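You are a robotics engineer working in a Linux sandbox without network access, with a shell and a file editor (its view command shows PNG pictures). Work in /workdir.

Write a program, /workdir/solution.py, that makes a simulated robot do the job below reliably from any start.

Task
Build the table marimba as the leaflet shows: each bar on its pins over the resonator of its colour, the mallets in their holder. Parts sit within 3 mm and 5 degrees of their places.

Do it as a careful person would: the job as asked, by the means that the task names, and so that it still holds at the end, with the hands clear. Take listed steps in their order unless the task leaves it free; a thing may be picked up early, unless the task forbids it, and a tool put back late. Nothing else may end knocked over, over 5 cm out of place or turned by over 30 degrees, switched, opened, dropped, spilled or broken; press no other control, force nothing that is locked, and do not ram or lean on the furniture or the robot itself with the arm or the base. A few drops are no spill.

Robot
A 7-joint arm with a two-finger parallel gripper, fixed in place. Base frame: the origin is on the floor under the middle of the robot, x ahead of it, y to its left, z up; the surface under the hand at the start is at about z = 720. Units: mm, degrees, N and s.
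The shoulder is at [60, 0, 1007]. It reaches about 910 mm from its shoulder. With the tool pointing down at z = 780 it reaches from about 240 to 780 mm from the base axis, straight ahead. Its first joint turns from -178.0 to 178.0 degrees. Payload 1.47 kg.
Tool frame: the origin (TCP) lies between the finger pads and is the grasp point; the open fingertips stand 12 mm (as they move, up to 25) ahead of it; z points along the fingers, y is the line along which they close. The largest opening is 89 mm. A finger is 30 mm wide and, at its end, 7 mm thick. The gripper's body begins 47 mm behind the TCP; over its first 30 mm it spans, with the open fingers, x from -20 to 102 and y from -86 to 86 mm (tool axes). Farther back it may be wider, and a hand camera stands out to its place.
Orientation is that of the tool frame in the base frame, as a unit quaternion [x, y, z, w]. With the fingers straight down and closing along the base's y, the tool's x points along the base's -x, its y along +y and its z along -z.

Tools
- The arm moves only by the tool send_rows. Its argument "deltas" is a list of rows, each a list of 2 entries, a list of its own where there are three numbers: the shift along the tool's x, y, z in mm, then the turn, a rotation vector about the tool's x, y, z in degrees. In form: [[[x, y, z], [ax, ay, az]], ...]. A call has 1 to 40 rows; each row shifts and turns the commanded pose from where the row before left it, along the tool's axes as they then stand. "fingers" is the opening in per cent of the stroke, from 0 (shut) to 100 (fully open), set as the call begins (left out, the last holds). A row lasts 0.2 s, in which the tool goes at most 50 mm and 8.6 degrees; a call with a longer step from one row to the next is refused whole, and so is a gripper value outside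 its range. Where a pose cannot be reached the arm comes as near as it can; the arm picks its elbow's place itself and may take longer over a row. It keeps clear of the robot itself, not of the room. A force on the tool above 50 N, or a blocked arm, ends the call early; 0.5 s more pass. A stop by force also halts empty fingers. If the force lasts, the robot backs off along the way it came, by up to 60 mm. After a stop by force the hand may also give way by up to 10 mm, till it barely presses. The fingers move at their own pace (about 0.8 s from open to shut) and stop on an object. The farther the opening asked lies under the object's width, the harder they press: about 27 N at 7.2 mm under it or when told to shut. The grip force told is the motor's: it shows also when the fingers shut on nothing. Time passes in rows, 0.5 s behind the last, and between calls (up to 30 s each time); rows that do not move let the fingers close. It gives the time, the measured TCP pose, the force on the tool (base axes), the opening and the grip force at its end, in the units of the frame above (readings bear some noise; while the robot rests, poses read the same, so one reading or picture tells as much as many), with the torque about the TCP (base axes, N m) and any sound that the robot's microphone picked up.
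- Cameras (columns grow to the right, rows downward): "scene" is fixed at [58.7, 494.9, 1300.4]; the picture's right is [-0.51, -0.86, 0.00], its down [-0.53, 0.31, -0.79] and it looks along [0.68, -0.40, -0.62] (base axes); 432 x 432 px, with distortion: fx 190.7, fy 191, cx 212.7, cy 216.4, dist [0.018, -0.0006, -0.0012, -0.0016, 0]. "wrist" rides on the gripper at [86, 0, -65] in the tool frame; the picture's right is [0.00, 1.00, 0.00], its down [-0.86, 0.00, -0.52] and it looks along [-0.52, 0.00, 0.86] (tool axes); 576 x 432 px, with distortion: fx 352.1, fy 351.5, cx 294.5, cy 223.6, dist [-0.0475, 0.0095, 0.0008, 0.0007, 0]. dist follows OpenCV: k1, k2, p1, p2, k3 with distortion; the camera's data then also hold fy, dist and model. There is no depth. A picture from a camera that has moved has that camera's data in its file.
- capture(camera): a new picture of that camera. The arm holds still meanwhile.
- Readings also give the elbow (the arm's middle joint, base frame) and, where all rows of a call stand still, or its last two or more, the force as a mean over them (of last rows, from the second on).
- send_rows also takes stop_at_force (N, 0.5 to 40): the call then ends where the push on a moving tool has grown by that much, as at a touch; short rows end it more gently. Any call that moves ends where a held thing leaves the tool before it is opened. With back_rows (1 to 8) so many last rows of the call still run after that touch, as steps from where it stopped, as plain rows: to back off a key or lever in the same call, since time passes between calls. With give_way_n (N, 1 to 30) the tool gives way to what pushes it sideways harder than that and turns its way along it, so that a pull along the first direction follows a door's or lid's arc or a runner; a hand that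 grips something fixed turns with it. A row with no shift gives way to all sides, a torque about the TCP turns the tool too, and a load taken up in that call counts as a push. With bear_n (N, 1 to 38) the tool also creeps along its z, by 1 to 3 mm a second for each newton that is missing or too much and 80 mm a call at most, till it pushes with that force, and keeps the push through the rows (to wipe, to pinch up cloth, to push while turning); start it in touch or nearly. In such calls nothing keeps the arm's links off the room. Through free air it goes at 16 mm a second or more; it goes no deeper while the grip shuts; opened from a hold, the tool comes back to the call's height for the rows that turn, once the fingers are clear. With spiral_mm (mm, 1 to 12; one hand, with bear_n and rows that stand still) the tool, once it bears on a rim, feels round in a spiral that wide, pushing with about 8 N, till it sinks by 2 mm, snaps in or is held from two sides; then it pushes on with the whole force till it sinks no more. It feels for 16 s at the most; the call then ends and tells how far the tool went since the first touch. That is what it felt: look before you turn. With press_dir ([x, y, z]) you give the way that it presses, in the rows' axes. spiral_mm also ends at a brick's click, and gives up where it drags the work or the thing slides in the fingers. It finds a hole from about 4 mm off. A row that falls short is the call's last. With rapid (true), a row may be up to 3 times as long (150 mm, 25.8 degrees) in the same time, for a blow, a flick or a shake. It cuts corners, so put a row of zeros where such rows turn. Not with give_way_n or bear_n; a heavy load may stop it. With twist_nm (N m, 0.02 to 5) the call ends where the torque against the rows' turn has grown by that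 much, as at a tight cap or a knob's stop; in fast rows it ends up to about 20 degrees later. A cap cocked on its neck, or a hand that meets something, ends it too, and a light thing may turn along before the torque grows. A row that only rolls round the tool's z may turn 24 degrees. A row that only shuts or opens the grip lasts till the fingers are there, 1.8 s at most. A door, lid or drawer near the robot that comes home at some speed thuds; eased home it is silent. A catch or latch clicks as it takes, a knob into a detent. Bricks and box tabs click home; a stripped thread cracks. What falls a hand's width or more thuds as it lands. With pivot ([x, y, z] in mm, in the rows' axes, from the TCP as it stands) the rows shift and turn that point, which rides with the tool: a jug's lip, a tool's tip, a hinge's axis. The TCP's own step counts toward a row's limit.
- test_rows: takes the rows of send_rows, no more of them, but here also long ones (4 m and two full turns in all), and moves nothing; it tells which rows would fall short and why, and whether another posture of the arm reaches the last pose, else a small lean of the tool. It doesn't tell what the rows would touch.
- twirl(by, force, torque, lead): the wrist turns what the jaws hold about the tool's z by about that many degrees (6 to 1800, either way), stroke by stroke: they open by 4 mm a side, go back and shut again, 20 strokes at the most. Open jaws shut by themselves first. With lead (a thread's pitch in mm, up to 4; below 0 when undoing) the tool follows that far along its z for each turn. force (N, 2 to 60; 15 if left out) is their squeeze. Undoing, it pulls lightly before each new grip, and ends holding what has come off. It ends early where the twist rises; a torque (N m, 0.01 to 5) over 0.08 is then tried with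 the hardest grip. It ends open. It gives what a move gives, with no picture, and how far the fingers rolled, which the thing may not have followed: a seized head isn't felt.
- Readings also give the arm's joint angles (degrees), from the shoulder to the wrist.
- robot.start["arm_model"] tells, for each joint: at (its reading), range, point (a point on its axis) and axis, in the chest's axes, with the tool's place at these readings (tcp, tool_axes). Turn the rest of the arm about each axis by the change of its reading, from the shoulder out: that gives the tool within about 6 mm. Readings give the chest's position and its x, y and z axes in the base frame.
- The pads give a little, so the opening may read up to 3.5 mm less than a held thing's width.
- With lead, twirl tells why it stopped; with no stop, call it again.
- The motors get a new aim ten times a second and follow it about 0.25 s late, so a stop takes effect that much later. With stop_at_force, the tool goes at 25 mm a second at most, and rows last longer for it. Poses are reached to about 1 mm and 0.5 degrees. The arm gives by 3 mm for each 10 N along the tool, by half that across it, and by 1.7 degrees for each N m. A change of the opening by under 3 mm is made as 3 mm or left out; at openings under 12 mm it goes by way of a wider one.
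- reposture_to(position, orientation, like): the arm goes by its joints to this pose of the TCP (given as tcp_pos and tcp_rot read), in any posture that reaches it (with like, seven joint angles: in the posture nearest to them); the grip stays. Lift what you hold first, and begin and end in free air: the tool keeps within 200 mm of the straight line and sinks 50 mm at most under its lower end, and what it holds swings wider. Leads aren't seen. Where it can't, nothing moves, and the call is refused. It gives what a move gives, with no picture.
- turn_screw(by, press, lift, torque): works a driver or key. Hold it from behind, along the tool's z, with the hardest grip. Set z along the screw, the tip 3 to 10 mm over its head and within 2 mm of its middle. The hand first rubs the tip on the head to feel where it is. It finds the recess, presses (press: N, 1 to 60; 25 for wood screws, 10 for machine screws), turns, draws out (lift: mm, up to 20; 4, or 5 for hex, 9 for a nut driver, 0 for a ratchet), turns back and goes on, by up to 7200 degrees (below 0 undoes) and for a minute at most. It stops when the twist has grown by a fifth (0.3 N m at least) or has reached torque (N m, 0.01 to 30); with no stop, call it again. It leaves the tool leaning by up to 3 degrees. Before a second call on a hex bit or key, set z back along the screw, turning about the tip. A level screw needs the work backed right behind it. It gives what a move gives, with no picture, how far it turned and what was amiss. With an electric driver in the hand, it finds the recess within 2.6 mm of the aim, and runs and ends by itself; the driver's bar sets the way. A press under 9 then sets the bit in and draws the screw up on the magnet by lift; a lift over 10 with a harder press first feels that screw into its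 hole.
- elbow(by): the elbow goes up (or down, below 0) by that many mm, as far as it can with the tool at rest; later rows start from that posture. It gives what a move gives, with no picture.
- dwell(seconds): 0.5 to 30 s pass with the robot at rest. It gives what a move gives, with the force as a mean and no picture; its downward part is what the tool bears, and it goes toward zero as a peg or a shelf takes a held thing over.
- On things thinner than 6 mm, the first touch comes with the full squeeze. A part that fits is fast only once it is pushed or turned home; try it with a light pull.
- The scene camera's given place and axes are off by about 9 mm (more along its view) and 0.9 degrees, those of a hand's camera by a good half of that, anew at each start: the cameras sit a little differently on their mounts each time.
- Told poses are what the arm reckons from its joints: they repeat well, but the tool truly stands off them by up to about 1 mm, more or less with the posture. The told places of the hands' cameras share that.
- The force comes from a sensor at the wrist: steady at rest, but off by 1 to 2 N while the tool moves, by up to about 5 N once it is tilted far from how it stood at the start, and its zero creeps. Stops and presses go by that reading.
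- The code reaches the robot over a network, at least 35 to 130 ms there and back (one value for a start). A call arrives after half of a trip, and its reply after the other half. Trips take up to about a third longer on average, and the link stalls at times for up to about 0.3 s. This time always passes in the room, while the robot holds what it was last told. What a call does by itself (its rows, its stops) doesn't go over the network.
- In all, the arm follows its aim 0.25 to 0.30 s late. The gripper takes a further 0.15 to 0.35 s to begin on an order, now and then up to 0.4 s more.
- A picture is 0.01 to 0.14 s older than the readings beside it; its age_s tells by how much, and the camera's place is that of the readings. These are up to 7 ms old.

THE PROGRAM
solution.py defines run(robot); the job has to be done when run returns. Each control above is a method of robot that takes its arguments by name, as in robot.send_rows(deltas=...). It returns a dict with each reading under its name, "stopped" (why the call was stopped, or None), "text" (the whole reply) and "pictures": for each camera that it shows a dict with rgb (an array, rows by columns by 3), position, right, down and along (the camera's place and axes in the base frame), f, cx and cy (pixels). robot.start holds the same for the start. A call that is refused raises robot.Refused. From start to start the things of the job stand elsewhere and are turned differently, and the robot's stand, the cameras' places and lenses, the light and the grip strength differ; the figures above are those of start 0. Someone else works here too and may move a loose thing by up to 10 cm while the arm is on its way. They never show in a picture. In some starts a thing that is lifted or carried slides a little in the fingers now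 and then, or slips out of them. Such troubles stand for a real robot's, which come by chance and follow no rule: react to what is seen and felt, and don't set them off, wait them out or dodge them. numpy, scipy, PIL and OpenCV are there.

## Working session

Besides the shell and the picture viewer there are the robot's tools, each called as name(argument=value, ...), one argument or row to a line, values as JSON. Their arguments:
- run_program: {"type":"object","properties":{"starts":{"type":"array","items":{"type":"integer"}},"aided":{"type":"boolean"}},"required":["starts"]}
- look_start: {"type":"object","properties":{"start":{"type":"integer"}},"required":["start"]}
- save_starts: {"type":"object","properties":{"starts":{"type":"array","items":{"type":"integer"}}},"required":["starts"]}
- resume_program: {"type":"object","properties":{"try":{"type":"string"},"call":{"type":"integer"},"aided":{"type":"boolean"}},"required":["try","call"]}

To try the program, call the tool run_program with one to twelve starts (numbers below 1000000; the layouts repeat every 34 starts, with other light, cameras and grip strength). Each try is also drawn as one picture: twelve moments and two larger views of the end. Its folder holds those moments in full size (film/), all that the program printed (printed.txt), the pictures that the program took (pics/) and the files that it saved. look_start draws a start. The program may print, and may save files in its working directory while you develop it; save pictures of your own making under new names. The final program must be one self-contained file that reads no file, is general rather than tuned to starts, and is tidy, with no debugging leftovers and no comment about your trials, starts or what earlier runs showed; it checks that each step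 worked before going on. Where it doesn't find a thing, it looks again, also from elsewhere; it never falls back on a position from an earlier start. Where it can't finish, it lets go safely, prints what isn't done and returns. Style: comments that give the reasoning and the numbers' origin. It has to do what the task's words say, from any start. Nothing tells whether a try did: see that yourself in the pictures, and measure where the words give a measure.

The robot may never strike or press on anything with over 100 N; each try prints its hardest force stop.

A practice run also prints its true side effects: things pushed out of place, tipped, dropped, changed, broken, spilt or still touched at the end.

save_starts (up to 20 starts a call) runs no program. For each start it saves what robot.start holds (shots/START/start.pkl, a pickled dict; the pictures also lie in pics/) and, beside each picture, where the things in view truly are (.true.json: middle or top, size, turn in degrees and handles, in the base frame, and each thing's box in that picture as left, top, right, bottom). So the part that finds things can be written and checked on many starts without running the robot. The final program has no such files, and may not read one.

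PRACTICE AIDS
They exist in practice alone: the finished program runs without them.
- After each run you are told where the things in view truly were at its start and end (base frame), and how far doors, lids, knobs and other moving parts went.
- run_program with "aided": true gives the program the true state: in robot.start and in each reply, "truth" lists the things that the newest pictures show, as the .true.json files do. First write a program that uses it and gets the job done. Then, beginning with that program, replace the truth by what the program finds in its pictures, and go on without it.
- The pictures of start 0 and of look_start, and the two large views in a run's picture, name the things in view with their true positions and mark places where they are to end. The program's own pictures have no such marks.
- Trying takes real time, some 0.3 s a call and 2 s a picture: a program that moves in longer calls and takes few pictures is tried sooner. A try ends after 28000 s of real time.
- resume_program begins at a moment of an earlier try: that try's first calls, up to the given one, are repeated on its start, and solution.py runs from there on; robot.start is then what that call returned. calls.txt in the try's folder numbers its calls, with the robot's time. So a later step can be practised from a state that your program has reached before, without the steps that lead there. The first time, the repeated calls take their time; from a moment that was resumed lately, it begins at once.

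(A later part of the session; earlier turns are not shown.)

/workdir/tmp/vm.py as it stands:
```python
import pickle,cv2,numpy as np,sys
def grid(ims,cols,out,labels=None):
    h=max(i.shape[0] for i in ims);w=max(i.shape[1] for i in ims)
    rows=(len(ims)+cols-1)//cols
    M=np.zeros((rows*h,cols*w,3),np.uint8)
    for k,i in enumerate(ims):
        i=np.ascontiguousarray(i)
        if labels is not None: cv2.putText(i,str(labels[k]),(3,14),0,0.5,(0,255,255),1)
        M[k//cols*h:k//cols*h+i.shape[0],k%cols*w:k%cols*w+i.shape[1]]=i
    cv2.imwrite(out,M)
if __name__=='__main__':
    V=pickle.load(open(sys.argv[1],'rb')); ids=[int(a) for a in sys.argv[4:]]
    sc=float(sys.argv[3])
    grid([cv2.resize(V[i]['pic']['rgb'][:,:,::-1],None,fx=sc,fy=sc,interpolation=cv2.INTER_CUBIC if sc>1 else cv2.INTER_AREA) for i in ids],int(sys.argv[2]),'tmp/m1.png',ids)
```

```bash
cd /workdir && cat src/f_grips.py
```

```text
# ------------------------------------------------------------------------------------------------- grips

STEEPEST = 66       # the tool's greatest tilt, in degrees: flatter, the hand meets the table
LOOK_BACK = 75      # how far back from a grip the camera looks at the part: it is then in the picture's middle
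LIFT = 45           # takes a part out of the tray's deepest socket, 30 mm
HOVER = 12          # how high a part is held over what takes it, for a look
PLAY = {"resonator": 1.0, "panel": 0.5, "rail": 0.45, "bar": 1.2, "mallet": 0.6}
LET_GO = 6          # the fingers open by this much to let go: 3 mm a side fits between collars, 13 mm apart


def grips_on(shape, block, across, anchors, depths):
    """Grips on two opposite faces of a block of a shape (a row for Boxes.of), which close along axis across.

    The fingertips pass each of the anchors by each of the depths, from all sides round that axis.
    Gives the width, the tool's poses in the part's frame and a cost that falls with the pads' hold.
    """
    block, closing = np.reshape(block, (3, 2)), np.eye(3)[across]
    width = np.ptp(block[across])
    square_on = np.c_[np.cross(closing, -Z), closing, -Z] if across < 2 else np.c_[Y, Z, X]
    turns = [square_on @ rot(tilt * Y) @ rot(flip * Z) for tilt in range(0, 360, 10) for flip in (0, 180)]
    offsets = lattice((-7, 0, 7), [0], np.array(depths) - fingertip(width))
    holds = (spread_over(anchors, turns)[:, None] @ spread_over(offsets, [np.eye(3)])).reshape(-1, 4, 4)
    face = lattice(*([0] if axis == across else np.arange(low + 1, high, 2) for axis, (low, high) in enumerate(block)))
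    local = np.einsum("nki,nij->nkj", face - holds[:, None, :3, 3], holds[:, :3, :3]) - fingertip(width) * Z
    touched = (abs(local[..., 0]) < 15) & (local[..., 2] < 0) & (local[..., 2] > -30)
    area = 4.0 * touched.sum(1) + 1e-6
    lever = np.linalg.norm(4 * touched @ face / area[:, None] - shape.corners.mean(0), axis=1)
    cost = 250 / area + (lever / 60) ** 2 + 0.1 * np.tile(abs(offsets[:, 0]) > 0, len(holds) // len(offsets))
    able = area > 90
    able[able] = hand_boxes(width + 1).gaps(shape.boxes, holds[able], 1) > 0
    return width, holds[able], cost[able]


def grips(part):
    """The families of grips on a part."""
    shape = part.shape
    if part.kind == "resonator":
        tube = (-13, 13, -13, 13, 20 - shape.length, -COLLAR)
        return ([grips_on(shape, (-16, 16, -16, 16, -COLLAR, 0), across, [-6 * Z], (0, 3, 6, 10)) for across in (0, 1)] +
                [grips_on(shape, tube, across, [-32 * Z, -48 * Z], (0, 6)) for across in (0, 1)])
    if part.kind == "bar":
        half = shape.length / 2
        return [grips_on(shape, (-half, half, -14, 14, -6, 6), 1, np.outer((0, -18, 18, -36, 36), X), (-1, 1, 3))]
    if part.kind == "rail":
        return [grips_on(shape, (-184, 184, -7, 7, -7, 7), 1, np.outer((0, -40, 40), X), (-3.4, -1.5, 1, 3.5))]
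    if part.kind == "panel":
        board = (-169, 169, -3, 3, -24, 24)
        return [grips_on(shape, board, 1, np.outer((0, -40, 40), X), (-6, 0)),
                grips_on(shape, board, 2, [0 * X], (1,))]
    width, holds, cost = grips_on(shape, (-12, 12, -12, 12, -12, 12), 0, [0 * Z], (8, 14))
    rolls = range(0, 180, 30)           # a mallet's head is round
    return [(width, np.concatenate([turn(roll * Z) @ holds for roll in rolls]), np.tile(cost, len(rolls)))]


def seats(part, frame, rank):
    """The poses in which a part is in its place, all alike to the eye. rank tells twins apart."""
    side = (1, -1)[rank % 2]
    y = PITCH * (3 - COLOURS.index(part.colour)) if part.colour in COLOURS else 0
    place, yaw, symmetry = {
        "resonator": ((0, y, RACK_TOP + COLLAR), 0, 90),
        "panel": ((SLOT_X, 0, SLOT_FLOOR + 24), 90, 180),
        "rail": ((side * RAIL_X, 0, WALL_TOP + 7), 90 - side * np.degrees(np.arctan(RAIL_SLOPE)), 180),
        "bar": ((0, y, WALL_TOP + 14 + 6), 0, 180),
        "mallet": ((side * HOLDER_X, HOLDER_Y, HOLDER_TOP - HOLDER_DEPTH + 147), 0, 30)}[part.kind]
    turns = [rot((yaw + more) * Z) @ rot(flip * X) for more in range(0, 360, symmetry)
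             for flip in ((0, 180) if part.kind == "panel" else (0,))]
    return frame @ spread_over([place], turns)


def way_in(part):
    """How far a part goes down from where it first meets what takes it, to its seat."""
    return {"resonator": part.shape.length - COLLAR, "panel": WALL_TOP - SLOT_FLOOR, "rail": DOWEL_TOP - WALL_TOP,
            "bar": PIN, "mallet": HOLDER_DEPTH}[part.kind]


def tilts(poses):
    return np.degrees(np.arccos(np.clip(-poses[..., 2, 2], -1, 1)))


class Planner:
    """Chooses how to grip a part so that the hand is free where it takes it and where it puts it."""

    def __init__(self, arm, fixed, loose, unknown):
        self.arm, self.fixed, self.loose, self.unknown = arm, fixed, loose, unknown

    def crowding(self, paths, opening):
        """A cost for how near the hand comes to things along each path (n, k, 4, 4); infinite if too near.

        Poses are reached to a millimetre, which will do for the fingers beside fixed things. Loose things,
        which a touch topples, and the hand's bulk, which is less well known, get more room.
        """
        fingers = finger_boxes(opening)
        hand = Boxes.join([fingers.pick(fingers.middle[:, 2] > -15), fingers.pick(fingers.middle[:, 2] <= -15).grown(2),
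                           PALM.grown(3)])
        gaps = np.full((2, len(paths)), 20.0)
        for k in range(paths.shape[1]):
            for gap, boxes in zip(gaps, (self.fixed, self.loose)):
                able = (gaps[0] > 1.3) & (gaps[1] > 2.5)
                gap[able] = np.minimum(gap[able], hand.gaps(boxes, paths[able, k], 20))
        able = (gaps[0] > 1.3) & (gaps[1] > 2.5)
        cost = np.full(len(paths), np.inf)
        cost[able] = (1.5 * np.exp((1.3 - gaps[0, able]) / 2) + 3 * np.exp((2.5 - gaps[1, able]) / 4) +
                      0.5 * (hand.gaps(self.unknown, paths[able, 0], 1) < 0))
        return cost

    def strain(self, path):
        """A cost for the arm's posture along a path; infinite if it cannot follow it or the forearm hits."""
        joints = self.arm.posture(path)
        if joints is None or self.arm.forearm(joints[0]).gaps(Boxes.join([self.fixed, self.loose]), np.eye(4))[0] < 10:
            return np.inf
        spare = np.minimum(joints - self.arm.limits[:, 0], self.arm.limits[:, 1] - joints).min()
        return np.exp(-spare / 8) + 0.3 * (joints[0, 6] / 170) ** 2 + abs(joints[0, 2]) / 70

    def takings(self, at, width, holds):
        """For each grip on a part at a pose: its path (grip, way down, way up), its cost and the best opening."""
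        tools = at @ holds
        paths = np.stack([tools @ pose(-back * Z) for back in (0, LOOK_BACK / 3, 2 * LOOK_BACK / 3, LOOK_BACK)] +
                         [pose(up * Z) @ tools for up in (LIFT / 2, LIFT)], 1)
        cost, openings = np.where(tilts(tools) < STEEPEST, (tilts(tools) / 40) ** 2, np.inf), np.full(len(holds), 14.0)
        able = np.isfinite(cost)
        cost[able] += self.crowding(paths[able][:, [0, 4, 5]], width) / 2
        able = np.isfinite(cost)
        # Seven millimetres a side forgive any error of sight; where room is short, half of that will do.
        wide, narrow = (self.crowding(paths[able, :4], width + more) / 2 for more in (14, 7))
        cost[able] += np.minimum(wide, narrow + 0.5)
        openings[able] = np.where(wide < narrow + 0.5, 14, 7)
        return paths, cost, width + openings

    def puttings(self, goals, drops, rise, width, holds):
        """For each grip and each goal: the cost, and the least of the drops that leaves the fingers room."""
        tools = goals[None] @ holds[:, None]
        cost, drop = np.full(tools.shape[:2], np.inf), np.zeros(tools.shape[:2])
        able = tilts(tools) < STEEPEST
        for height in drops:
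            paths = np.stack([pose(up * Z) @ tools[able] for up in (height, height + 25, rise)], 1)
            trial = np.full_like(cost, np.inf)
            trial[able] = self.crowding(paths, width + LET_GO) + (tilts(tools[able]) / 40) ** 2 + (height > 0) + height / 8
            drop[trial < cost] = height
            cost = np.minimum(cost, trial)
        return cost, drop

    def choose(self, at, families, goals, drops, rise):
        """The cheapest Plan to bring a part from a pose (None: it is in the hand) to one of the goals, or None."""
        options = []
        for width, holds, cost in families:
            able = (tilts(goals[None] @ holds[:, None]) < STEEPEST).any(1)
            holds, cost = holds[able], cost[able]
            paths, openings = [None] * len(holds), np.zeros(len(holds))
            if at is not None:
                paths, taking, openings = self.takings(at, width, holds)
                cost = cost + taking
            able = np.argsort(cost)[:min(400, np.isfinite(cost).sum())]
            putting, drop = self.puttings(goals, drops, rise, width, holds[able])
            for row, goal in zip(*np.nonzero(np.isfinite(putting))):
                k = able[row]
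                options.append(Plan(cost[k] + putting[row, goal], width, openings[k], holds[k], paths[k], goals[goal],
                                    drop[row, goal]))
        best, strains = None, {}
        for plan in sorted(options, key=lambda option: option.cost)[:1500]:
            if best and plan.cost > best.cost - 0.1:
                break
            tool, cost = plan.goal @ plan.hold, plan.cost
            for path in ([] if at is None else [plan.path[[0, 3, 5]]]) + [np.array([tool, raised(tool, rise)])]:
                key = np.r_[path[0, :3, 3] / 12, path[0, :3, :3].ravel() * 20].round().tobytes()    # near poses share it
                if key not in strains and cost < np.inf:
                    strains[key] = self.strain(path)
                cost += strains.get(key, np.inf)
            if cost < (best.cost if best else np.inf):
                best = plan._replace(cost=cost)
        return best


Plan = collections.namedtuple("Plan", "cost width opening hold path goal drop")
```

```bash
cd /workdir && cat src/g_job.py; cat tmp/debug.py
```

```text
# --------------------------------------------------------------------------------------------------- job

# Views of the kit about the frame's origin: the camera's place, the point it looks at and its yaw. Together they
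# show the tray and the table round it twice over, and the frame from four sides.
SURVEY = [((-80, 330, 450), (-60, 350, 20), 0), ((-10, 430, 400), (-30, 360, 20), 70), ((-30, 230, 370), (0, 60, 110), 90),
          ((-130, 0, 390), (20, 0, 110), 135), ((-110, 0, 410), (-150, 0, 20), 0), ((-30, -230, 370), (0, -60, 110), -90),
          ((-10, -410, 420), (-30, -340, 20), -70), ((-80, -320, 450), (-60, -340, 20), 0)]


def viewpoint(eye, target, yaw):
    """The tool's pose that has the camera look from eye at target, the picture's top towards yaw."""
    along = unit(np.subtract(target, eye))
    right = unit(np.cross(along, rot(yaw * Z) @ X))
    return pose(eye, np.c_[right, np.cross(along, right), along]) @ inverse(MOUNT)


class Job:
    def __init__(self, robot):
        self.robot, self.arm, self.parts = robot, Arm(robot), kit()
        self.frame = self.leaflet = None
        self.mount_error = np.eye(4)
        self.held = self.plan = None        # the part in the fingers, and the Plan that says how it is held
        self.overview = []

    # ---- what is where

    def fixed(self):
        """The boxes of what stays put: table, tray, frame, leaflet and the parts that are built in."""
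        if self.frame is None:
            return Boxes.of([(150, 1200, -700, 700, 0, TABLE_Z + 200)])
        sets = [FRAME.boxes.at(self.frame), TRAY.at(self.frame)]
        sets += [] if self.leaflet is None else [LEAFLET.boxes.at(self.leaflet)]
        return Boxes.join(sets + [part.shape.boxes.at(part.at) for part in self.parts if part.done])

    def loose(self, without=None):
        return Boxes.join(part.shape.boxes.at(part.at) for part in self.parts
                          if part.at is not None and not part.done and part is not without)

    def things(self, without=None):
        return Boxes.join([self.fixed(), self.loose(without)])

    def planner(self, part):
        return Planner(self.arm, self.fixed(), self.loose(part), BESIDE_TRAY.at(self.frame))

    def look(self):
        return Picture(self.robot.capture(camera="wrist")["pictures"]["wrist"], self.arm.opening, self.mount_error)

    def look_from(self, views):
        """Pictures from those of the views (eye, target, yaw) that the arm can take."""
        pictures = []
        for view in views:
            try:
                self.travel(viewpoint(*view))
                pictures.append(self.look())
            except Trouble:
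                continue
        return pictures

    def look_all_over(self, shift=(0, 0, 0), twist=0):
        return self.look_from((apply(self.frame, np.add(eye, shift)), apply(self.frame, target), yaw + twist)
                              for eye, target, yaw in SURVEY)

    def find_the_frame(self):
        """Finds the frame from high up, then pins it down together with the camera's seat on the hand."""
        for attempt, (x, y) in enumerate(((520, 0), (520, 200), (520, -200), (400, 0), (620, 0))):
            for picture in self.look_from([((min(x, 540), y, 1270), (x, y, TABLE_Z), 0)]):
                yaws = np.arange(-30, 31, 2.5) if attempt else (-2.5, 0, 2.5)
                at, match = find_frame(picture, pose((x + 30, y, TABLE_Z)), 160, yaws)
                if match.edges > 0.8 and match.count > 150:
                    self.frame = pose((*at[:2, 3], TABLE_Z), rot(rot_vector(at[:3, :3])[2] * Z))
                    self.leaflet = find_leaflet(self.frame, [picture])[0]
                    self.overview = [picture] + self.look_all_over()
                    fitted = calibrate(self.frame, self.overview)
                    if fitted:
                        self.frame, self.mount_error = fitted
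                        at, match = find_leaflet(self.frame, self.overview)
                        self.leaflet = at if match.good else None
                        return
        raise Trouble("the frame is not to be seen")

    def assign(self, sightings):
        """Gives each part the best of its sightings (part, pose, Match) that no other part has taken."""
        for part, at, _ in sorted(sightings, key=lambda sighting: -sighting[2].score):
            others = Boxes.join(other.shape.boxes.at(other.at) for other in self.parts if other.at is not None)
            if part.at is None and part.shape.boxes.gaps(others, at)[0] > -4:
                part.at = at

    def missing(self):
        return [part for part in self.parts if part.at is None and part is not self.held]

    def locate(self, pictures, around=None, reach=750):
        """Looks in pictures for the parts whose place isn't known."""
        if around is None:
            around = apply(self.frame, (-100, 0, 0))
            self.assign([(part, *seen) for part in self.missing()
                         for seen in packed(part, self.frame, pictures, self.things())])
        things, found = self.things(), {}
        for part in self.missing():
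            if part.name not in found:
                found[part.name] = find(part, pictures, things, around, reach)
        self.assign([(part, *seen) for part in self.missing() for seen in found[part.name]])

    def look_for(self, part, around):
        """Looks for a part from two sides of where it was last, then all over from ever new places."""
        if part.at is None and around is not None:
            target = np.r_[around[:2], TABLE_Z + 30]
            inward = -unit(target * (1, 1, 0))
            eye = target + inward * max(60, np.linalg.norm(target[:2]) - 580) + 370 * Z
            pictures = self.look_from((eye + side * 70 * np.cross(Z, inward), target, side * 30) for side in (1, -1))
            self.recheck(pictures, target, 250)
        for shift, twist in (((0, 0, 0), 0), ((-70, 0, 20), 25), ((50, 0, 0), -25)):
            if part.at is None:
                self.overview = self.look_all_over(shift, twist)
                self.recheck(self.overview, None, 750)
        if part.at is None:
            raise Trouble(f"the {part.name} is not to be seen")

    def recheck(self, pictures, around, reach):
        """Checks the loose parts that pictures should show; those that have been moved are looked for in them."""
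        for part in self.parts:
            if part.at is None or part.done or (around is not None and np.linalg.norm(part.at[:3, 3] - around) > reach):
                continue
            boxes = self.things(part)
            views = nearest_views(pictures, part.at[:3, 3], boxes)
            if views and Match(part.shape, part.at, views, boxes).count > 25:
                # One picture tells height poorly, so the height known before is trusted to a millimetre.
                at, match = settle(part, part.at, views, boxes, (5, 5, 0.3, 0.7, 0.7, 6))
                if match.good:
                    part.at = at
                elif match.score < 0.7:
                    part.at = None
        if pictures and self.missing():
            self.locate(pictures, around, reach)

    # ---- getting about

    def load(self):
        """The boxes of the hand and of what it holds, in the tool's frame."""
        hand = hand_boxes(self.arm.opening)
        return Boxes.join([hand, self.held.shape.boxes.at(inverse(self.plan.hold))]) if self.held else hand

    def free(self, path, things, room):
        """Whether the load keeps that much room along a path, or no less than it has at the path's ends."""
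        gaps = self.load().gaps(things, path)
        return gaps.min() > min(room, gaps[0] - 1, gaps[-1] - 1)

    def way_up(self, path, things, height):
        """A pose over the path's last with the load above a height, and the joints there. Nearer in, if need be."""
        last = path[-1]
        lift = max(0.0, height - self.load().lowest(last))
        for inward in (0, 50, 100, 160):
            top = nudge(last, lift * Z - inward * unit(last[:3, 3] * (1, 1, 0)))
            line = [between(last, top, share) for share in np.linspace(0, 1, 7)]
            joints = self.arm.posture(path + line[3::3])
            if joints is not None and self.free(line, things, 6):
                return top, joints[-1]
        return None, None

    def travel(self, target, then=None):
        """Goes to a pose, over the top of all things, in a posture from which the pose then is in reach too."""
        arm, things = self.arm, self.things()
        far, turned = apart(arm.aim, target)
        ahead = [target] + ([] if then is None else [then])
        if (far < 130 and turned < 20 and all(arm.allows(arm.solve(at, arm.joints)) for at in ahead) and
                self.free([between(arm.aim, target, share) for share in np.linspace(0, 1, 8)], things, 6)):
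            return self.arrive(arm.slide(target))
        # The tallest things are the mallets: 170 mm in the tray and 220 mm in their holder.
        tallest = TABLE_Z + (220 if any(part.done and part.kind == "mallet" for part in self.parts) else 170)
        for more, by_home in itertools.product((35, 90, 170), (False, True)):
            end, joints = self.way_up(ahead[::-1], things, tallest + more)
            if end is None:
                continue
            start = self.way_up([arm.aim], things, tallest + more)[0]
            start = raised(arm.aim, max(0.0, tallest + more - self.load().lowest(arm.aim))) if start is None else start
            stops = [arm.solve(start, arm.joints), joints]
            stops[0] = arm.joints if stops[0] is None else stops[0]
            if by_home:         # a posture with the hand high and pointing down, halfway round
                stops.insert(1, (stops[0] + joints) / 2 * (1, 0, 0, 0, 0, 0, 1) + (0, -10, 0, 90, 0, 80, 0))
            arcs = [[arm.chain(one + share * (other - one))[0] for share in np.linspace(0, 1, 20)]
                    for one, other in zip(stops, stops[1:])]
            if all(self.free(arc, things, 22) for arc in arcs):
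                if apart(arm.aim, start)[0] > 3:
                    self.arrive(arm.slide(start, step=40))
                tops = [arc[-1] for arc in arcs[:-1]] + [end]
                if all(arm.swing(top, stop) for top, stop in zip(tops, stops[1:])):
                    return self.arrive(apart(end, target)[0] < 0.1 or arm.slide(target, step=40))
                self.arrive(True)
        raise Trouble("there is no free way")

    def arrive(self, went):
        """Checks a move: the part is still held, nothing was in the way, and the tool is where it should be."""
        if self.held and self.arm.opening < self.plan.width - 5:
            part, self.held = self.held, None
            part.seen = self.arm.tool[:3, 3]
            raise Trouble(f"the {part.name} slipped out of the fingers")
        far, turned = apart(self.arm.tool, self.arm.aim)
        if not went or far > 6 or turned > 3:
            self.arm.aim = self.arm.tool
            raise Trouble("a move was cut short")

    # ---- taking and putting

    def places(self, part):
        """The goals, the heights that the part may drop from and the height of the way in, for its seat."""
        twins = [other for other in self.parts if other.name == part.name and other.done]
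        # A tube that is in its hole slides home by itself, so fingers held aslant may let go of it early.
        drops = (0, 5, 10, 15) if part.kind == "resonator" else (0,)
        return seats(part, self.frame, len(twins)), drops, way_in(part) + HOVER

    def resting_places(self, part):
        """The same for laying a resonator down on bare ground, collar towards the robot, where a grip at 45
        degrees takes it and stands it up. The best spot comes first."""
        planner, things, places = self.planner(part), self.things(part), self.places(part)
        spots = lattice(range(-200, 41, 30), (-500, -300, 300, 360, 480, 520), [0])
        spots[:, 2] = np.where(abs(spots[:, 1]) < 440, TRAY_TOP, 0)
        found = []
        for spot in sorted(apply(self.frame, spots), key=lambda spot: np.linalg.norm(spot - part.at[:3, 3])):
            heading = np.degrees(np.arctan2(spot[1], spot[0]))
            for yaw in (heading, heading / 2, 0):
                at = pose(spot + 16.5 * Z, rot(yaw * Z) @ rot(-90 * Y))
                if part.shape.boxes.gaps(things.pick(things.middle[:, 2] > TABLE_Z + 5), at)[0] < 10 or not self.bare(part, at):
                    continue
                plan = planner.choose(at, part.grips[:2], *places)
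                if plan:
                    found.append((plan.cost, at))
                    break
            if len(found) > 3:
                break
        goals = [at @ turn(roll * Z) for _, at in sorted(found, key=lambda pair: pair[0]) for roll in range(0, 360, 90)]
        return np.array(goals).reshape(-1, 4, 4), (0, 4, 8), 40

    def bare(self, part, at):
        """Whether the ground under a pose is of one level and looks plain: no edge of anything, nothing unknown."""
        ground = apply(at, lattice([-16.5], range(-24, 25, 6), range(-int(part.shape.length) - 10, 20, 6)))
        on_tray = (abs(apply(inverse(self.frame), ground) - TRAY.middle[1]) < TRAY.half[1] + 1)[:, :2].all(1)
        views = [view for view in self.overview if view.sees(ground + Z, self.things()).all()]
        if on_tray.any() != on_tray.all() or not views:
            return False
        colours = cv2.remap(views[0].rgb, views[0].project(ground)[0][None], None, cv2.INTER_LINEAR)[0]
        tints = colours / (colours.sum(1, keepdims=True) + 1)       # shadows change the brightness alone
        return np.percentile(abs(tints - np.median(tints, 0)).max(1), 92) < 0.025

    def prepare(self, part):
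        """A Plan for a part, its places, and whether they are its seat or just a better place to take it from."""
        part.grips = part.grips or grips(part)
        places = self.places(part)
        plan = self.planner(part).choose(part.at, part.grips[:2], *places)
        if part.kind == "resonator" and (plan is None or plan.cost > 10) and part.moves < 2:
            aside = self.resting_places(part)
            other = self.planner(part).choose(part.at, part.grips, *aside) if len(aside[0]) else None
            if other and (plan is None or other.cost < plan.cost - 3):
                return other, aside, False
        if plan is None:
            raise Trouble(f"the hand finds no room to take the {part.name}")
        return plan, places, True

    def approach(self, part):
        """Plans a grip and brings the hand before it, till a picture from there shows the part where it was planned."""
        for _ in range(5):
            self.look_for(part, part.seen)
            part.seen, planned = part.at[:3, 3], part.at
            plan, places, final = self.prepare(part)
            if abs(self.arm.opening - plan.opening) > 3 and self.load().lowest(self.arm.aim) > TABLE_Z + 150:
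                self.arm.fingers(plan.opening)
            self.travel(plan.path[3], plan.path[0])
            if abs(self.arm.opening - plan.opening) > 3:
                self.arm.fingers(plan.opening)
            picture = self.look()
            self.recheck([picture], part.seen, 220)
            if part.at is None or not Match(part.shape, part.at, [picture], self.things(part)).good:
                part.at = None
                continue
            far, turned = apart(planned, part.at)
            paths, cost, _ = self.planner(part).takings(part.at, plan.width, plan.hold[None])
            if far < 6 and turned < 8 and np.isfinite(cost[0]):
                return plan._replace(path=paths[0]), places, final
        raise Trouble(f"the {part.name} is not where it seemed to be")

    def take(self, part, plan):
        arm, grip = self.arm, plan.path[0]
        self.arrive(arm.slide(plan.path[2], grip @ pose(-35 * Z), step=20))
        if not arm.slide(grip, step=4, feel=5):
            short = apart(arm.tool, grip)[0]
            arm.slide(arm.aim @ pose((-1 if short < 2.5 else short - LOOK_BACK) * Z))
            if short >= 2.5:
                part.at = None
                raise Trouble(f"the fingers met something on their way to the {part.name}")
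        arm.fingers(0)
        # The pads give by up to 3.5 mm.
        if not plan.width - 4.5 < arm.opening < plan.width + 2.5:
            arm.fingers(plan.opening)
            arm.slide(plan.path[3], step=15)
            part.at = None
            raise Trouble(f"the fingers did not close on the {part.name} as they should")
        self.held, self.plan = part, plan._replace(hold=inverse(part.at) @ arm.aim)
        part.origin, part.at = part.at, None
        start = arm.aim
        self.arrive(arm.slide(raised(start, 6), raised(start, 16), raised(start, LIFT), step=12))

    def sight_held(self):
        """Looks at the held part. Gives the picture and the part's pose in it, and notes how it is held."""
        part, picture = self.held, self.look()
        guess, things, axes = picture.tool @ inverse(self.plan.hold), self.things(), picture.tool[:3, :3]
        play = (6, 1, 6, 1, 8, 1)           # between flat pads it can only slide, and turn about their axis
        at = fit(part.shape, guess, [picture], things, (12, 9, 7, 5, 4, 3, 2, 2), play, axes)
        match = Match(part.shape, at, [picture], things, within=1.5)
        if match.edges < 0.7:
            pad = picture.tool @ pose(18 * Z)
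            slips = spread_over(lattice(range(-12, 13, 3), [0], range(-15, 10, 3)),
                                [rot(by * Y) for by in np.arange(-40, 41, 2.5)])
            search = Search(part.shape, [picture], NOTHING, at[2, 3])
            for other in search.best(pad @ slips @ inverse(pad) @ guess, (0.7,) * 6)[0]:
                other = fit(part.shape, other, [picture], things, WIDE, play, axes)
                at, match = max((at, match), (other, Match(part.shape, other, [picture], things, within=1.5)),
                                key=lambda pair: pair[1].score)
        if match.edges > 0.5:
            self.plan = self.plan._replace(hold=inverse(at) @ picture.tool)
        return picture, match.edges > 0.5

    def line_up(self, places, final):
        """Holds the part over its goal and checks that by sight. Gives the tool's pose with the part in its goal."""
        part, rise, offset = self.held, places[2], np.zeros(3)
        self.travel(raised(self.plan.goal, rise) @ self.plan.hold, self.plan.goal @ self.plan.hold)
        for attempt in range(5):
            before = self.plan
            picture, seen = self.sight_held()
            self.arrive(True)
            far, turned = apart(before.hold, self.plan.hold)
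            if far > 2.5 or turned > 3:     # it has slid: the fingers may need other room now
                plan = self.planner(part).choose(None, [(before.width, self.plan.hold[None], np.zeros(1))], *places)
                if plan is None:
                    raise Trouble(f"the {part.name} has slid too far in the fingers")
                self.plan = self.plan._replace(goal=plan.goal, drop=plan.drop)
                self.travel(raised(plan.goal, rise) @ plan.hold, plan.goal @ plan.hold)
                continue
            # Seen in the same picture as the part, the frame shares its errors, and they drop out.
            frame = fit(FRAME, self.frame, [picture], Boxes.join([self.things(), self.load().at(picture.tool)]),
                        (6, 4, 3, 2, 2), (1, 1, 0.5, 0.03, 0.03, 0.08)) if final else self.frame
            goal = frame @ inverse(self.frame) @ self.plan.goal
            ends = part.shape.ends
            miss = np.linalg.norm((apply(picture.tool @ inverse(self.plan.hold), ends) - apply(goal, ends))[:, :2], axis=1)
            shift, vector = difference(picture.tool, goal @ self.plan.hold)
            self.note(attempt, miss, shift, vector, picture, frame)
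            target = nudge(self.arm.aim, shift, vector)
            if not final or not seen or miss.max() < PLAY[part.kind] or attempt == 4:
                return target
            # The arm ignores steps under a millimetre, so each correction is part of a longer move.
            self.arrive(self.arm.slide(raised(target, rise + 6), raised(target, rise - HOVER + 5), step=8))
        raise Trouble(f"the {part.name} keeps sliding in the fingers")

    def note(self, *values):
        pass

    def lower(self, target, final):
        """Lowers the held part by feel. Says whether it went all the way."""
        arm, drop = self.arm, self.plan.drop
        above = arm.aim[2, 3] - target[2, 3]
        end = raised(target, drop or -2)
        arm.slide(raised(target, above - 1), step=3)
        if above - drop > 14:
            went = arm.slide(raised(end, 8), step=4.5, feel=6) and arm.slide(end, step=2, feel=5)
        else:
            went = arm.slide(end, step=2, feel=5)
        self.arrive(True)
        return went or not final or arm.tool[2, 3] - target[2, 3] < drop + 2

    def put(self, places, final):
        """Brings the held part to its goal, lets go and checks in a picture that it is there."""
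        part, arm = self.held, self.arm
        for attempt in range(4):
            target = self.line_up(places, final)
            if self.lower(target, final):
                break
            self.arrive(arm.slide(raised(target, places[2]), step=10))
        else:
            raise Trouble(f"the {part.name} does not go in")
        self.let_go(self.plan.goal)
        picture, things = self.look(), self.things(part)
        if not final:
            part.moves += 1
            return self.recheck([picture], part.seen, 150)
        at = fit(part.shape, part.at, [picture], things, WIDE, (3, 3, 3, 2, 2, 3))
        match = Match(part.shape, at, [picture], things, within=1.5)
        self.note(match, part.at, at)
        far, turned = apart(part.at, at)
        if match.edges < 0.5 or far > 3 or turned > 4:
            part.at = at if match.good else None
            raise Trouble(f"the {part.name} did not stay in its place")
        part.done = True

    def let_go(self, at):
        """Opens the fingers a little and draws them straight up off the part, which is then at that pose."""
        part, arm, self.held = self.held, self.arm, None
        part.at, part.seen = at, at[:3, 3]
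        arm.fingers(self.plan.width + LET_GO)
        start = arm.aim
        arm.slide(raised(start, 5), raised(start, 25), raised(start, 70), step=15)

    def put_back(self):
        """Sets the held part down where it was taken from."""
        part = self.held
        self.plan = self.plan._replace(goal=part.origin, drop=0)
        try:
            self.travel(raised(part.origin, LIFT) @ self.plan.hold, part.origin @ self.plan.hold)
            self.lower(part.origin @ self.plan.hold, False)
        except Trouble:
            if self.held:
                self.arm.slide(raised(self.arm.aim, TABLE_Z - self.load().lowest(self.arm.aim)), step=4, feel=4)
        if self.held:
            self.let_go(self.arm.aim @ inverse(self.plan.hold))

    def install(self, part):
        """One go at a part. Says what went wrong, if anything."""
        try:
            while not part.done:
                plan, places, final = self.approach(part)
                self.take(part, plan)
                self.put(places, final)
        except Trouble as trouble:
            print(f"{part.name}: {trouble}")
            if self.held:
                self.put_back()

    def build(self):
        self.find_the_frame()
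        self.locate(self.overview)
        bars = [part for part in self.parts if part.kind == "bar"]
        steps = [[part for part in self.parts if part.kind == kind] for kind in ("resonator", "panel", "rail")]
        steps += [bars[:4], bars[4:], [part for part in self.parts if part.kind == "mallet"]]
        for step in steps:
            if step[0].kind == "resonator":     # those that stand go first, the tallest first: they topple at a touch
                step.sort(key=lambda part: -part.at[2, 3] if part.at is not None else 0)
            for _, part in itertools.product(range(4), step):
                self.install(part)
            if not all(part.done for part in step):
                raise Trouble("the next step would cover what is missing")


def run(robot):
    job = Job(robot)
    try:
        job.build()
    except Trouble as trouble:
        print("Stopped:", trouble)
    left = [part.name for part in job.parts if not part.done]
    print("Not done: " + ", ".join(left) if left else "The marimba is built.")


# ---- debugging
import time as _time, pickle as _pickle, traceback as _tb
np.set_printoptions(precision=2, suppress=True, linewidth=200)
_log = open("log.txt", "w")
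_S = dict(n=0, job=None, t=_time.process_time())
def log(*a):
    j = _S["job"]
    print(f"[{j.arm.reading['time_s']:.0f}]" if j else "", *a, file=_log, flush=True)
def _wrap(cls, name, after):
    f = getattr(cls, name)
    def g(self, *a, **k):
        try:
            r = f(self, *a, **k)
        except Trouble as e:
            log("  !", name, e); raise
        after(self, r, *a, **k)
        return r
    setattr(cls, name, g)
def _d(a, b): return np.concatenate(difference(a, b))
def _init(self, r, *a): _S["job"] = self
_wrap(Job, "__init__", _init)
def _look(self, p):
    _S["n"] += 1
    st = dict(rgb=cv2.imencode(".png", p.rgb.astype(np.uint8))[1], told=p.told, focal=p.focal, centre=p.centre, dist=p.dist, opening=self.arm.opening, E=self.mount_error,
              aim=self.arm.aim, frame=self.frame, leaflet=self.leaflet, parts=[(q.name, q.at, q.done) for q in self.parts], held=self.held and self.held.name, hold=self.plan and self.plan.hold, goal=self.plan and self.plan.goal)
    _pickle.dump(st, open(f"p{_S['n']:03}.pkl", "wb"))
    log("  pic", _S["n"], "lag", _d(self.arm.aim, p.tool), "q", self.arm.joints.round())
_wrap(Job, "look", _look)
_wrap(Job, "find_the_frame", lambda s, r: log("frame", s.frame[:3, 3], rot_vector(s.frame[:3, :3]), "E", _d(np.eye(4), s.mount_error), "leaflet", s.leaflet is not None and s.leaflet[:3, 3]))
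_wrap(Job, "locate", lambda s, r, *a: log("  located; missing", [p.name for p in s.missing()]))
def _prep(s, r, part):
    p = r[0]
    log(part.name.upper(), part.at[:3, 3].round(), f"cost {p.cost:.1f} w{p.width:.0f}/{p.opening:.0f} tilt {tilts(p.path[0]):.0f}/{tilts(p.goal @ p.hold):.0f} drop {p.drop:.0f} final {r[2]}", "hold", p.hold[:3, 3])
_wrap(Job, "prepare", _prep)
_wrap(Job, "approach", lambda s, r, part: log("  approach: moved", _d(s.arm.aim, r[0].path[3])))
_wrap(Job, "take", lambda s, r, *a: log("  took: width", s.arm.opening, s.arm.reading["grasp_force"], "F", s.arm.reading["force"]))
def _send(s, r, rows, **k):
    if r: log("  stop:", r[:150], "F", s.reading["force"], "T", s.reading["torque"], "w", s.opening)
    t = s.reading["text"]
    for w in ("sound", "heard", "short"):
        if w in t and not r: log("  text:", t[max(0, t.index(w) - 60):t.index(w) + 100].replace("\n", " "))
_wrap(Arm, "send", _send)
def _swing(s, r, target, joints):
    if not r or abs(s.joints - joints).max() > 25: log("  swing", r, s.reading["stopped"], joints.round(), s.joints.round())
_wrap(Arm, "swing", _swing)
_wrap(Job, "lower", lambda s, r, target, final: log("  lowered", r, _d(target, s.arm.tool), "F", s.arm.reading["force"], "T", s.arm.reading["torque"]))
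_sh = Job.sight_held
def _sight(self):
    h = self.plan.hold; r = _sh(self)
    m = Match(self.held.shape, r[0].tool @ inverse(self.plan.hold), [r[0]], self.things(), within=1.5)
    log("  held: change", _d(inverse(h), inverse(self.plan.hold)), f"edges {m.edges:.2f} paint {m.paint:.2f} n {m.count}")
    return r
Job.sight_held = _sight
def _note(self, *v):
    if len(v) == 3: log(f"  placed: edges {v[0].edges:.2f} paint {v[0].paint:.2f} n {v[0].count}", _d(v[1], v[2]))
    else: log("  line", v[0], "miss", v[1], v[2], v[3], "frame", _d(self.frame, v[5]))
Job.note = _note
for _n in ("travel", "put", "line_up", "look_for"): _wrap(Job, _n, lambda *a, **k: None)
_run = run
def run(robot):
    try:
        _run(robot)
    except Exception:
        log(_tb.format_exc()); print(_tb.format_exc()[-600:])
    log("cpu", round(_time.process_time() - _S["t"]), "pictures", _S["n"])
```

View /workdir/start0/pics/000_scene.png

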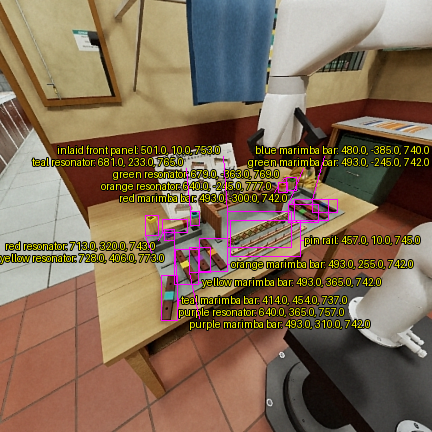

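```bash
cd /workdir && cat runs/008_start20/log.txt | cut -c1-220; ls runs/008_start20 runs/009_start20; cat tmp/pv.py tmp/t13.py tmp/t7.py tmp/common.py
```

```text
[4]   pic 1 lag [ 0.64  0.01  0.25  0.25  0.21 -0.12] q [  0. -34.  -0. 126.   0.  57.   0.]
[7]   pic 2 lag [ 0.88  1.02 -0.41  0.04  0.13 -0.19] q [ 41.  -3.   4. 114. -30.  46.  62.]
[10]   pic 3 lag [ 1.   -0.01 -0.28 -0.23 -0.01  0.05] q [ 32.  22.   0.  83.  13.  58. -43.]
[11]   pic 4 lag [ 0.54 -0.88 -0.52  0.01  0.03  0.07] q [ 17.  10.   0.  96.  -4.  68. -71.]
[14]   pic 5 lag [-0.1  -0.18  0.18  0.11 -0.03 -0.11] q [  -5.    3.   -8.  106.   26.   73. -158.]
[18]   pic 6 lag [ 0.43  0.24 -0.15  0.21  0.06  0.07] q [  2. -34.  -0. 146.  -1.  43.   2.]
[20]   pic 7 lag [ 0.7  -0.68  0.39  0.26  0.02 -0.09] q [-11.  11.  -4.  95.   5.  69.  73.]
[23]   pic 8 lag [ 1.2   1.65  0.01  0.09  0.06 -0.04] q [-29.  19.   1.  85. -16.  61.  48.]
[26]   pic 9 lag [ 0.66 -0.05 -0.26 -0.04 -0.11 -0.09] q [-43.  -6.   2. 118.  29.  44. -59.]
[26] frame [625.31  14.72 720.29] [ 0.02  0.03 -0.08] E [ 1.3  -6.8   7.52 -0.39 -0.45  0.75] leaflet [781.88  43.1  725.59]
[26]   located; missing ['purple resonator']
[26] RED RESONATOR [640. 309. 835.] cost 2.5 w32/46 tilt 0/0 drop 0 final True hold [ 0.    0.   15.92]
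[62]   pic 10 lag [ 0.52  0.75  0.95  0.03  0.01 -0.03] q [ 28.  41.  -0.  65.   0.  74. -62.]
[62]   located; missing ['purple resonator']
[62]   approach: moved [ 0.18  0.17 -0.19  0.    0.   -0.42]
[72]   took: width 32.0 25.7 F [-0.1, 0.1, -0.4]
[76]   pic 11 lag [ 0.37 -0.1  -0.69 -0.1   0.12 -0.11] q [ 14.  22.   0.  86.  -0.  72. -75.]
[76]   held: change [-0.16  0.26  0.46  0.24  0.04  0.09] edges 0.81 paint 1.00 n 71
[76]   line 0 miss [0.59 0.14] [  -0.77   -0.06 -104.03] [ 0.06 -0.36  0.21] frame [-0.04 -0.33 -0.17 -0.   -0.    0.01]
[84]   stop: stopped in row 4: the force on the tool changed by as much as was asked; the commanded pose now lies on the row's line, as far along as the tool got F [0.0, 0.0, 0.7] T [-0.02, 0.02, -0.01] w 32.0
[84]   lowered False [ 0.6   0.01  2.16  0.08  0.17 -0.29] F [0.0, 0.0, 0.7] T [-0.02, 0.02, -0.01]
[88]   pic 12 lag [ 0.11  0.49 -0.82 -0.02 -0.44  0.33] q [ 14.  22.   2.  87.  -1.  70. -75.]
[88]   held: change [ 0.17  0.08 -0.13  0.04 -0.02 -0.07] edges 0.87 paint 1.00 n 71
[88]   line 0 miss [0.98 1.19] [  -0.07   -0.96 -104.42] [ 0.04  0.4  -0.41] frame [ 0.13 -0.3  -0.1  -0.   -0.   -0.01]
[89]   pic 13 lag [ 0.1  -0.2  -1.05 -0.08 -0.05  0.22] q [ 14.  22.   2.  87.  -1.  71. -75.]
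[89]   held: change [-0.2   0.16  0.17  0.2   0.1   0.13] edges 0.80 paint 1.00 n 76
[89]   line 1 miss [1.   1.14] [ -0.45   1.   -97.68] [-0.02 -0.6   0.22] frame [-0.15 -0.2  -0.2   0.   -0.   -0.02]
[91]   pic 14 lag [ 0.18  0.52 -0.99 -0.05 -0.15  0.02] q [ 14.  22.   2.  88.  -1.  70. -74.]
[91]   held: change [-0.07  0.03  0.08 -0.04 -0.03 -0.46] edges 0.80 paint 1.00 n 76
[91]   line 2 miss [0.58 0.59] [  0.18  -0.56 -98.  ] [-0.01  0.14 -0.25] frame [ 0.15 -0.12 -0.21  0.   -0.   -0.01]
[98]   stop: stopped in row 4: the force on the tool changed by as much as was asked; the commanded pose now lies on the row's line, as far along as the tool got F [-0.5, 0.0, 1.0] T [-0.02, -0.04, 0.0] w 32.0
[98]   lowered True [ 0.29 -0.2   1.68 -0.07 -0.3   0.26] F [-0.5, 0.0, 1.0] T [-0.02, -0.04, 0.0]
[101]   pic 15 lag [ 1.03  0.14  0.07  0.07 -0.05 -0.01] q [ 13.  23.   2.  91.  -1.  66. -74.]
[101]   placed: edges 0.89 paint 1.00 n 57 [ 1.52 -1.71  0.13  0.95 -0.69  1.01]
[101] ORANGE RESONATOR [ 640. -245.  826.] cost 2.3 w32/46 tilt 0/0 drop 0 final True hold [ 0.    0.   15.92]
[110]   pic 16 lag [ 0.59 -0.19  0.84 -0.05  0.24  0.1 ] q [-22.  34.  -1.  78.   0.  68. -23.]
[110]   located; missing ['purple resonator']
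[110]   approach: moved [-0.44 -0.37  0.23  0.   -0.   -0.13]
[118]   took: width 32.0 25.6 F [-0.4, 0.2, -0.5]
[125]   pic 17 lag [ 0.47 -0.41  0.08  0.06  0.   -0.24] q [  9.  20.   1.  90.  -0.  70. -79.]
[125]   held: change [ 0.95  0.3  -1.88 -0.12  1.07  0.  ] edges 0.77 paint 0.11 n 77
[125]   line 0 miss [1.01 2.24] [ -0.44  -0.38 -98.81] [-1.12  0.12  0.18] frame [ 0.19 -0.07  0.12  0.01  0.   -0.06]
[126]   pic 18 lag [ 0.89  0.14  0.1  -0.01  0.14 -0.05] q [ 10.  21.   1.  90.  -2.  69. -78.]
[126]   held: change [-0.09  0.03  0.04  0.06  0.08  0.17] edges 0.74 paint 0.11 n 77
[126]   line 1 miss [0.36 0.22] [ -0.4   -0.2  -89.99] [-0.   -0.2  -0.01] frame [ 0.29  0.17  0.1   0.01  0.   -0.05]
[133]   stop: stopped in row 4: the force on the tool changed by as much as was asked; the commanded pose now lies on the row's line, as far along as the tool got F [0.0, 0.5, 1.0] T [-0.01, 0.01, 0.0] w 32.0
[133]   lowered False [ 0.43  0.62  3.56 -0.12 -0.19  0.07] F [0.0, 0.5, 1.0] T [-0.01, 0.01, 0.0]
[138]   pic 19 lag [ 0.32 -0.34 -1.37 -0.07  0.01 -0.01] q [  9.  21.   2.  90.  -2.  70. -78.]
[138]   held: change [ 0.09  0.04 -0.05  0.08 -0.01  0.35] edges 0.73 paint 0.12 n 77
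[138]   line 0 miss [0.32 0.21] [ -0.11  -0.36 -95.44] [ 0.1  -0.08  0.37] frame [ 0.28 -0.57  0.21  0.01  0.    0.01]
[145]   stop: stopped in row 4: the force on the tool changed by as much as was asked; the commanded pose now lies on the row's line, as far along as the tool got F [-0.5, 0.4, 1.1] T [0.0, -0.06, 0.0] w 32.0
[145]   lowered False [ 0.22  0.49  2.02 -0.03  0.08 -0.29] F [-0.5, 0.4, 1.1] T [0.0, -0.06, 0.0]
[148]   pic 20 lag [ 0.7  -0.95  0.18  0.18  0.11  0.2 ] q [  8.  21.   3.  90.  -2.  70. -79.]
[148]   held: change [ 0.02 -0.05 -0.03 -0.07  0.04 -0.  ] edges 0.72 paint 0.10 n 77
[148]   line 0 miss [0.87 0.85] [ -0.9    0.12 -96.96] [-0.21 -0.05 -0.15] frame [-0.17 -0.79  0.23  0.01 -0.    0.06]
[156]   stop: stopped in row 4: the force on the tool changed by as much as was asked; the commanded pose now lies on the row's line, as far along as the tool got F [-0.7, 0.1, 1.3] T [-0.05, -0.04, 0.0] w 32.0
[156]   lowered False [ 0.75 -0.    3.69  0.43  0.12  0.36] F [-0.7, 0.1, 1.3] T [-0.05, -0.04, 0.0]
[159]   pic 21 lag [-0.11  0.43 -0.62 -0.35 -0.16 -0.29] q [  8.  20.   4.  90.  -3.  69. -78.]
[159]   held: change [ 0.16  0.06 -0.11  0.1  -0.02  0.4 ] edges 0.71 paint 0.11 n 79
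[159]   line 0 miss [1.29 0.95] [ -0.5   -1.35 -96.54] [0.38 0.06 0.82] frame [-0.34 -0.73 -0.07  0.01 -0.    0.12]
[161]   pic 22 lag [-0.77 -0.15 -0.58 -0.4   0.01 -0.14] q [  8.  20.   4.  91.  -3.  68. -79.]
[161]   held: change [-0.03  0.02  0.03  0.14 -0.02  0.22] edges 0.72 paint 0.10 n 79
[161]   line 1 miss [1.06 1.4 ] [  0.79   0.49 -89.78] [ 0.07 -0.3   0.04] frame [-0.21 -0.84  0.17  0.01 -0.    0.09]
[162]   pic 23 lag [-0.43  0.14 -0.71 -0.13 -0.04 -0.21] q [  8.  20.   4.  92.  -2.  68. -79.]
[162]   held: change [-0.11 -0.01  0.09  0.06 -0.02  0.11] edges 0.77 paint 0.09 n 79
[162]   line 2 miss [0.51 0.61] [ -0.51   0.05 -89.49] [-0.26 -0.01  0.2 ] frame [-0.34 -0.61  0.46  0.01 -0.    0.1 ]
[170]   stop: stopped in row 4: the force on the tool changed by as much as was asked; the commanded pose now lies on the row's line, as far along as the tool got F [-0.2, 1.1, 0.8] T [0.09, -0.03, -0.01] w 32.0
[170]   lowered False [-0.69  1.04  2.47 -0.26  0.09 -0.36] F [-0.2, 1.1, 0.8] T [0.09, -0.03, -0.01]
[172]   ! put the orange resonator does not go in
[182] Traceback (most recent call last):
  File "solution.py", line 1641, in install
    self.put(places, final)
    ~~~~~~~~^^^^^^^^^^^^^^^
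  File "solution.py", line 1684, in g
    r = f(self, *a, **k)
  File "solution.py", line 1599, in put
    raise Trouble(f"the {part.name} does not go in")
<run_path>.Trouble: the orange resonator does not go in

During handling of the above exception, another exception occurred:

Traceback (most recent call last):
  File "solution.py", line 1733, in run
    _run(robot)
    ~~~~^^^^^^^
  File "solution.py", line 1665, in run
    job.build()
    ~~~~~~~~~^^
  File "solution.py", line 1657, in build
    self.install(part)
    ~~~~~~~~~~~~^^^^^^
  File "solution.py", line 1645, in install
    self.put_back()
    ~~~~~~~~~~~~~^^
  File "solution.py", line 1628, in put_back
    self.lower(part.origin @ self.plan.hold, False)
    ~~~~~~~~~~^^^^^^^^^^^^^^^^^^^^^^^^^^^^^^^^^^^^^
  File "solution.py", line 1684, in g
    r = f(self, *a, **k)
  File "solution.py", line 1584, in lower
    went = arm.slide(raised(end, 8), step=4.5, feel=6) and arm.slide(end, step=2, feel=5)
                                                           ~~~~~~~~~^^^^^^^^^^^^^^^^^^^^^
  File "solution.py", line 1025, in slide
    rows.append([row[:3, 3].tolist(), rot_vector(row[:3, :3]).tolist()])
                                      ~~~~~~~~~~^^^^^^^^^^^^^
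  File "solution.py", line 26, in rot_vector
    return Rotation.from_matrix(matrix).as_rotvec(degrees=True)
           ~~~~~~~~~~~~~~~~~~~~^^^^^^^^
  File "scipy/spatial/transform/_rotation.pyx", line 1143, in scipy.spatial.transform._rotation.Rotation.from_matrix
ValueError: Non-positive determinant (left-handed or null coordinate frame) in rotation matrix 0: [[ 0.   -0.01 -0.  ]
 [-0.01  1.    0.  ]
 [-0.    0.    0.  ]].

[182] cpu 44 pictures 23
runs/008_start20:
calls.txt
film
film.png
log.txt
p001.pkl
p002.pkl
p003.pkl
p004.pkl
p005.pkl
p006.pkl
p007.pkl
p008.pkl
p009.pkl
p010.pkl
p011.pkl
p012.pkl
p013.pkl
p014.pkl
p015.pkl
p016.pkl
p017.pkl
p018.pkl
p019.pkl
p020.pkl
p021.pkl
p022.pkl
p023.pkl
pics
printed.txt
solution.py

runs/009_start20:
calls.txt
film
film.png
pics
printed.txt
solution.py
from common import *
K={p.name:p.shape for p in kit()}
def getpic(run,n):
    st=pickle.load(open(f'{run}/p{n:03}.pkl','rb'));t=st['told']
    d=dict(rgb=cv2.imdecode(st['rgb'],1),f=st['focal'][0],fy=st['focal'][1],cx=st['centre'][0],cy=st['centre'][1],dist=st['dist'],right=t[:3,0],down=t[:3,1],along=t[:3,2],position=t[:3,3])
    return Picture(d,st['opening'],st['E']),st
def items(p,st):
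    it=[(K[n],a) for n,a,d in st['parts'] if a is not None]
    if st['frame'] is not None: it.append((FRAME,st['frame']))
    if st['held']: it.append((K[st['held']],p.tool@inverse(st['hold'])))
    return it
if __name__=='__main__':
    run=glob.glob(f'runs/{sys.argv[1]}*')[0];sc=float(sys.argv[2]);ids=[int(a) for a in sys.argv[4:]]
    ims=[]
    for n in ids:
        p,st=getpic(run,abs(n));ims.append(draw(p,items(p,st) if n>0 else [],sc))
    grid(ims,int(sys.argv[3]),'tmp/o.png',ids)
from pv import *
run=glob.glob(f'runs/{sys.argv[1]}*')[0];name=sys.argv[2]
P=[getpic(run,n)[0] for n in range(1,10)];st=getpic(run,10)[1]
T,E=calibrate(st['frame'],P)
part=[p for p in kit() if p.name==name][0]
B=Boxes.join([FRAME.boxes.at(T),TRAY.at(T)])
c=np.array(eval(sys.argv[3]),float)
for seed,ray in colour_seeds(part.colour,P,B,T[:3,3],750):
    V=nearest_views(P,seed,B);G=colour_guesses(part,part.colour,seed,ray)
    if not V: continue
    g,sc=Search(part.shape,V,B,np.median(G[:,2,3])).best(G,keep=3)
    print(seed,[P.index(v) for v in V],sc)
    if np.linalg.norm(seed-c)<50:
        for a in g:
            V=nearest_views(P,a[:3,3],B,4);b,m=settle(part,a,V,B);print('   ',a[:3,3],a[:3,2],b[:3,3],b[:3,2],round(m.edges,2),round(m.paint,2),m.count)
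        grid([draw(p,[(part.shape,b)],3,(c,160)) for p in V],4,'tmp/o.png')
from common import *
class R: pass
for s in (sys.argv[1:] or STARTS):
    D,P,T,E,tr=load(s); gt=pickle.load(open(f'runs/007_start{s}/gt.pkl','rb'))
    r=R();r.start=D['start'];j=Job(r);j.frame=T;t=time.time()
    L,m=find_leaflet(T,P);j.leaflet=L;L0,m0=find_leaflet(T,P[:1]);t1=time.time()
    j.locate(P);o=[]
    for p in j.parts:
        if p.at is None:o.append(p.name+' none');continue
        if p.name in gt:
            d=np.linalg.norm(p.at[:3,3]-gt[p.name][:3,3])
            if d>2.5:o.append(f'{p.name} {d:.0f}')
        elif abs(apply(inverse(T),p.at[:3,3])[1]+5)>3 and p.kind=='rail': o.append(str(apply(inverse(T),p.at[:3,3]))+str(rot_vector(p.at[:3,:3])))
    print(s,'leaflet',round(m.score,2),np.round(apart(L,L0),1),round(t1-t),round(time.time()-t1),o,flush=True)
import sys,pickle,glob,time,os
sys.path.insert(0,'/workdir');sys.path.insert(0,'/workdir/tmp')
from marimba import *
from vm import grid
np.set_printoptions(precision=2,suppress=True,linewidth=200)
def draw(pic,items,sc=2,crop=None):
    im=cv2.resize(pic.rgb[:,:,::-1].astype(np.uint8),None,fx=sc,fy=sc,interpolation=cv2.INTER_CUBIC)
    B=Boxes.join([s.boxes.at(T) for s,T in items])
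    for s,T in items:
        i,px,n=pic.edge_points(s.edges,T,B);t=n[:,::-1]*(1,-1)
        for a,b in zip(px-t,px+t):
            cv2.line(im,tuple((((a+.5)*sc-.5)*16).astype(int)),tuple((((b+.5)*sc-.5)*16).astype(int)),(255,0,255),1,cv2.LINE_AA,4)
    if crop is not None:
        c=pic.project(crop[0][None])[0][0]*sc;h=crop[1]
        im=cv2.getRectSubPix(im,(2*h,2*h),(float(c[0]),float(c[1])))
    return im
def load(s):
    f=f'runs/007_start{s}/views.pkl'
    D=pickle.load(open(f,'rb'));P=[Picture(v['pic'],88.7,np.eye(4)) for v in D['views']]
    c=f.replace('views','cams')
    if not os.path.exists(c):
        T,E=calibrate(pickle.load(open(f.replace('views','cal'),'rb'))[0],P)
        pickle.dump((T,E,[p.camera for p in P]),open(c,'wb'))
    T,E,C=pickle.load(open(c,'rb'))
    for p,k in zip(P,C):p.camera=k
    tr={}
    for v in D['views']:
        for t in (v['truth']['things'] if isinstance(v['truth'],dict) else v['truth']): tr.setdefault(t['name'],{})[tuple(t['centre'])]=t
    return D,P,T,E,tr
STARTS=[3,5,8,11,15,17,20,23,27,29,30,32]
```

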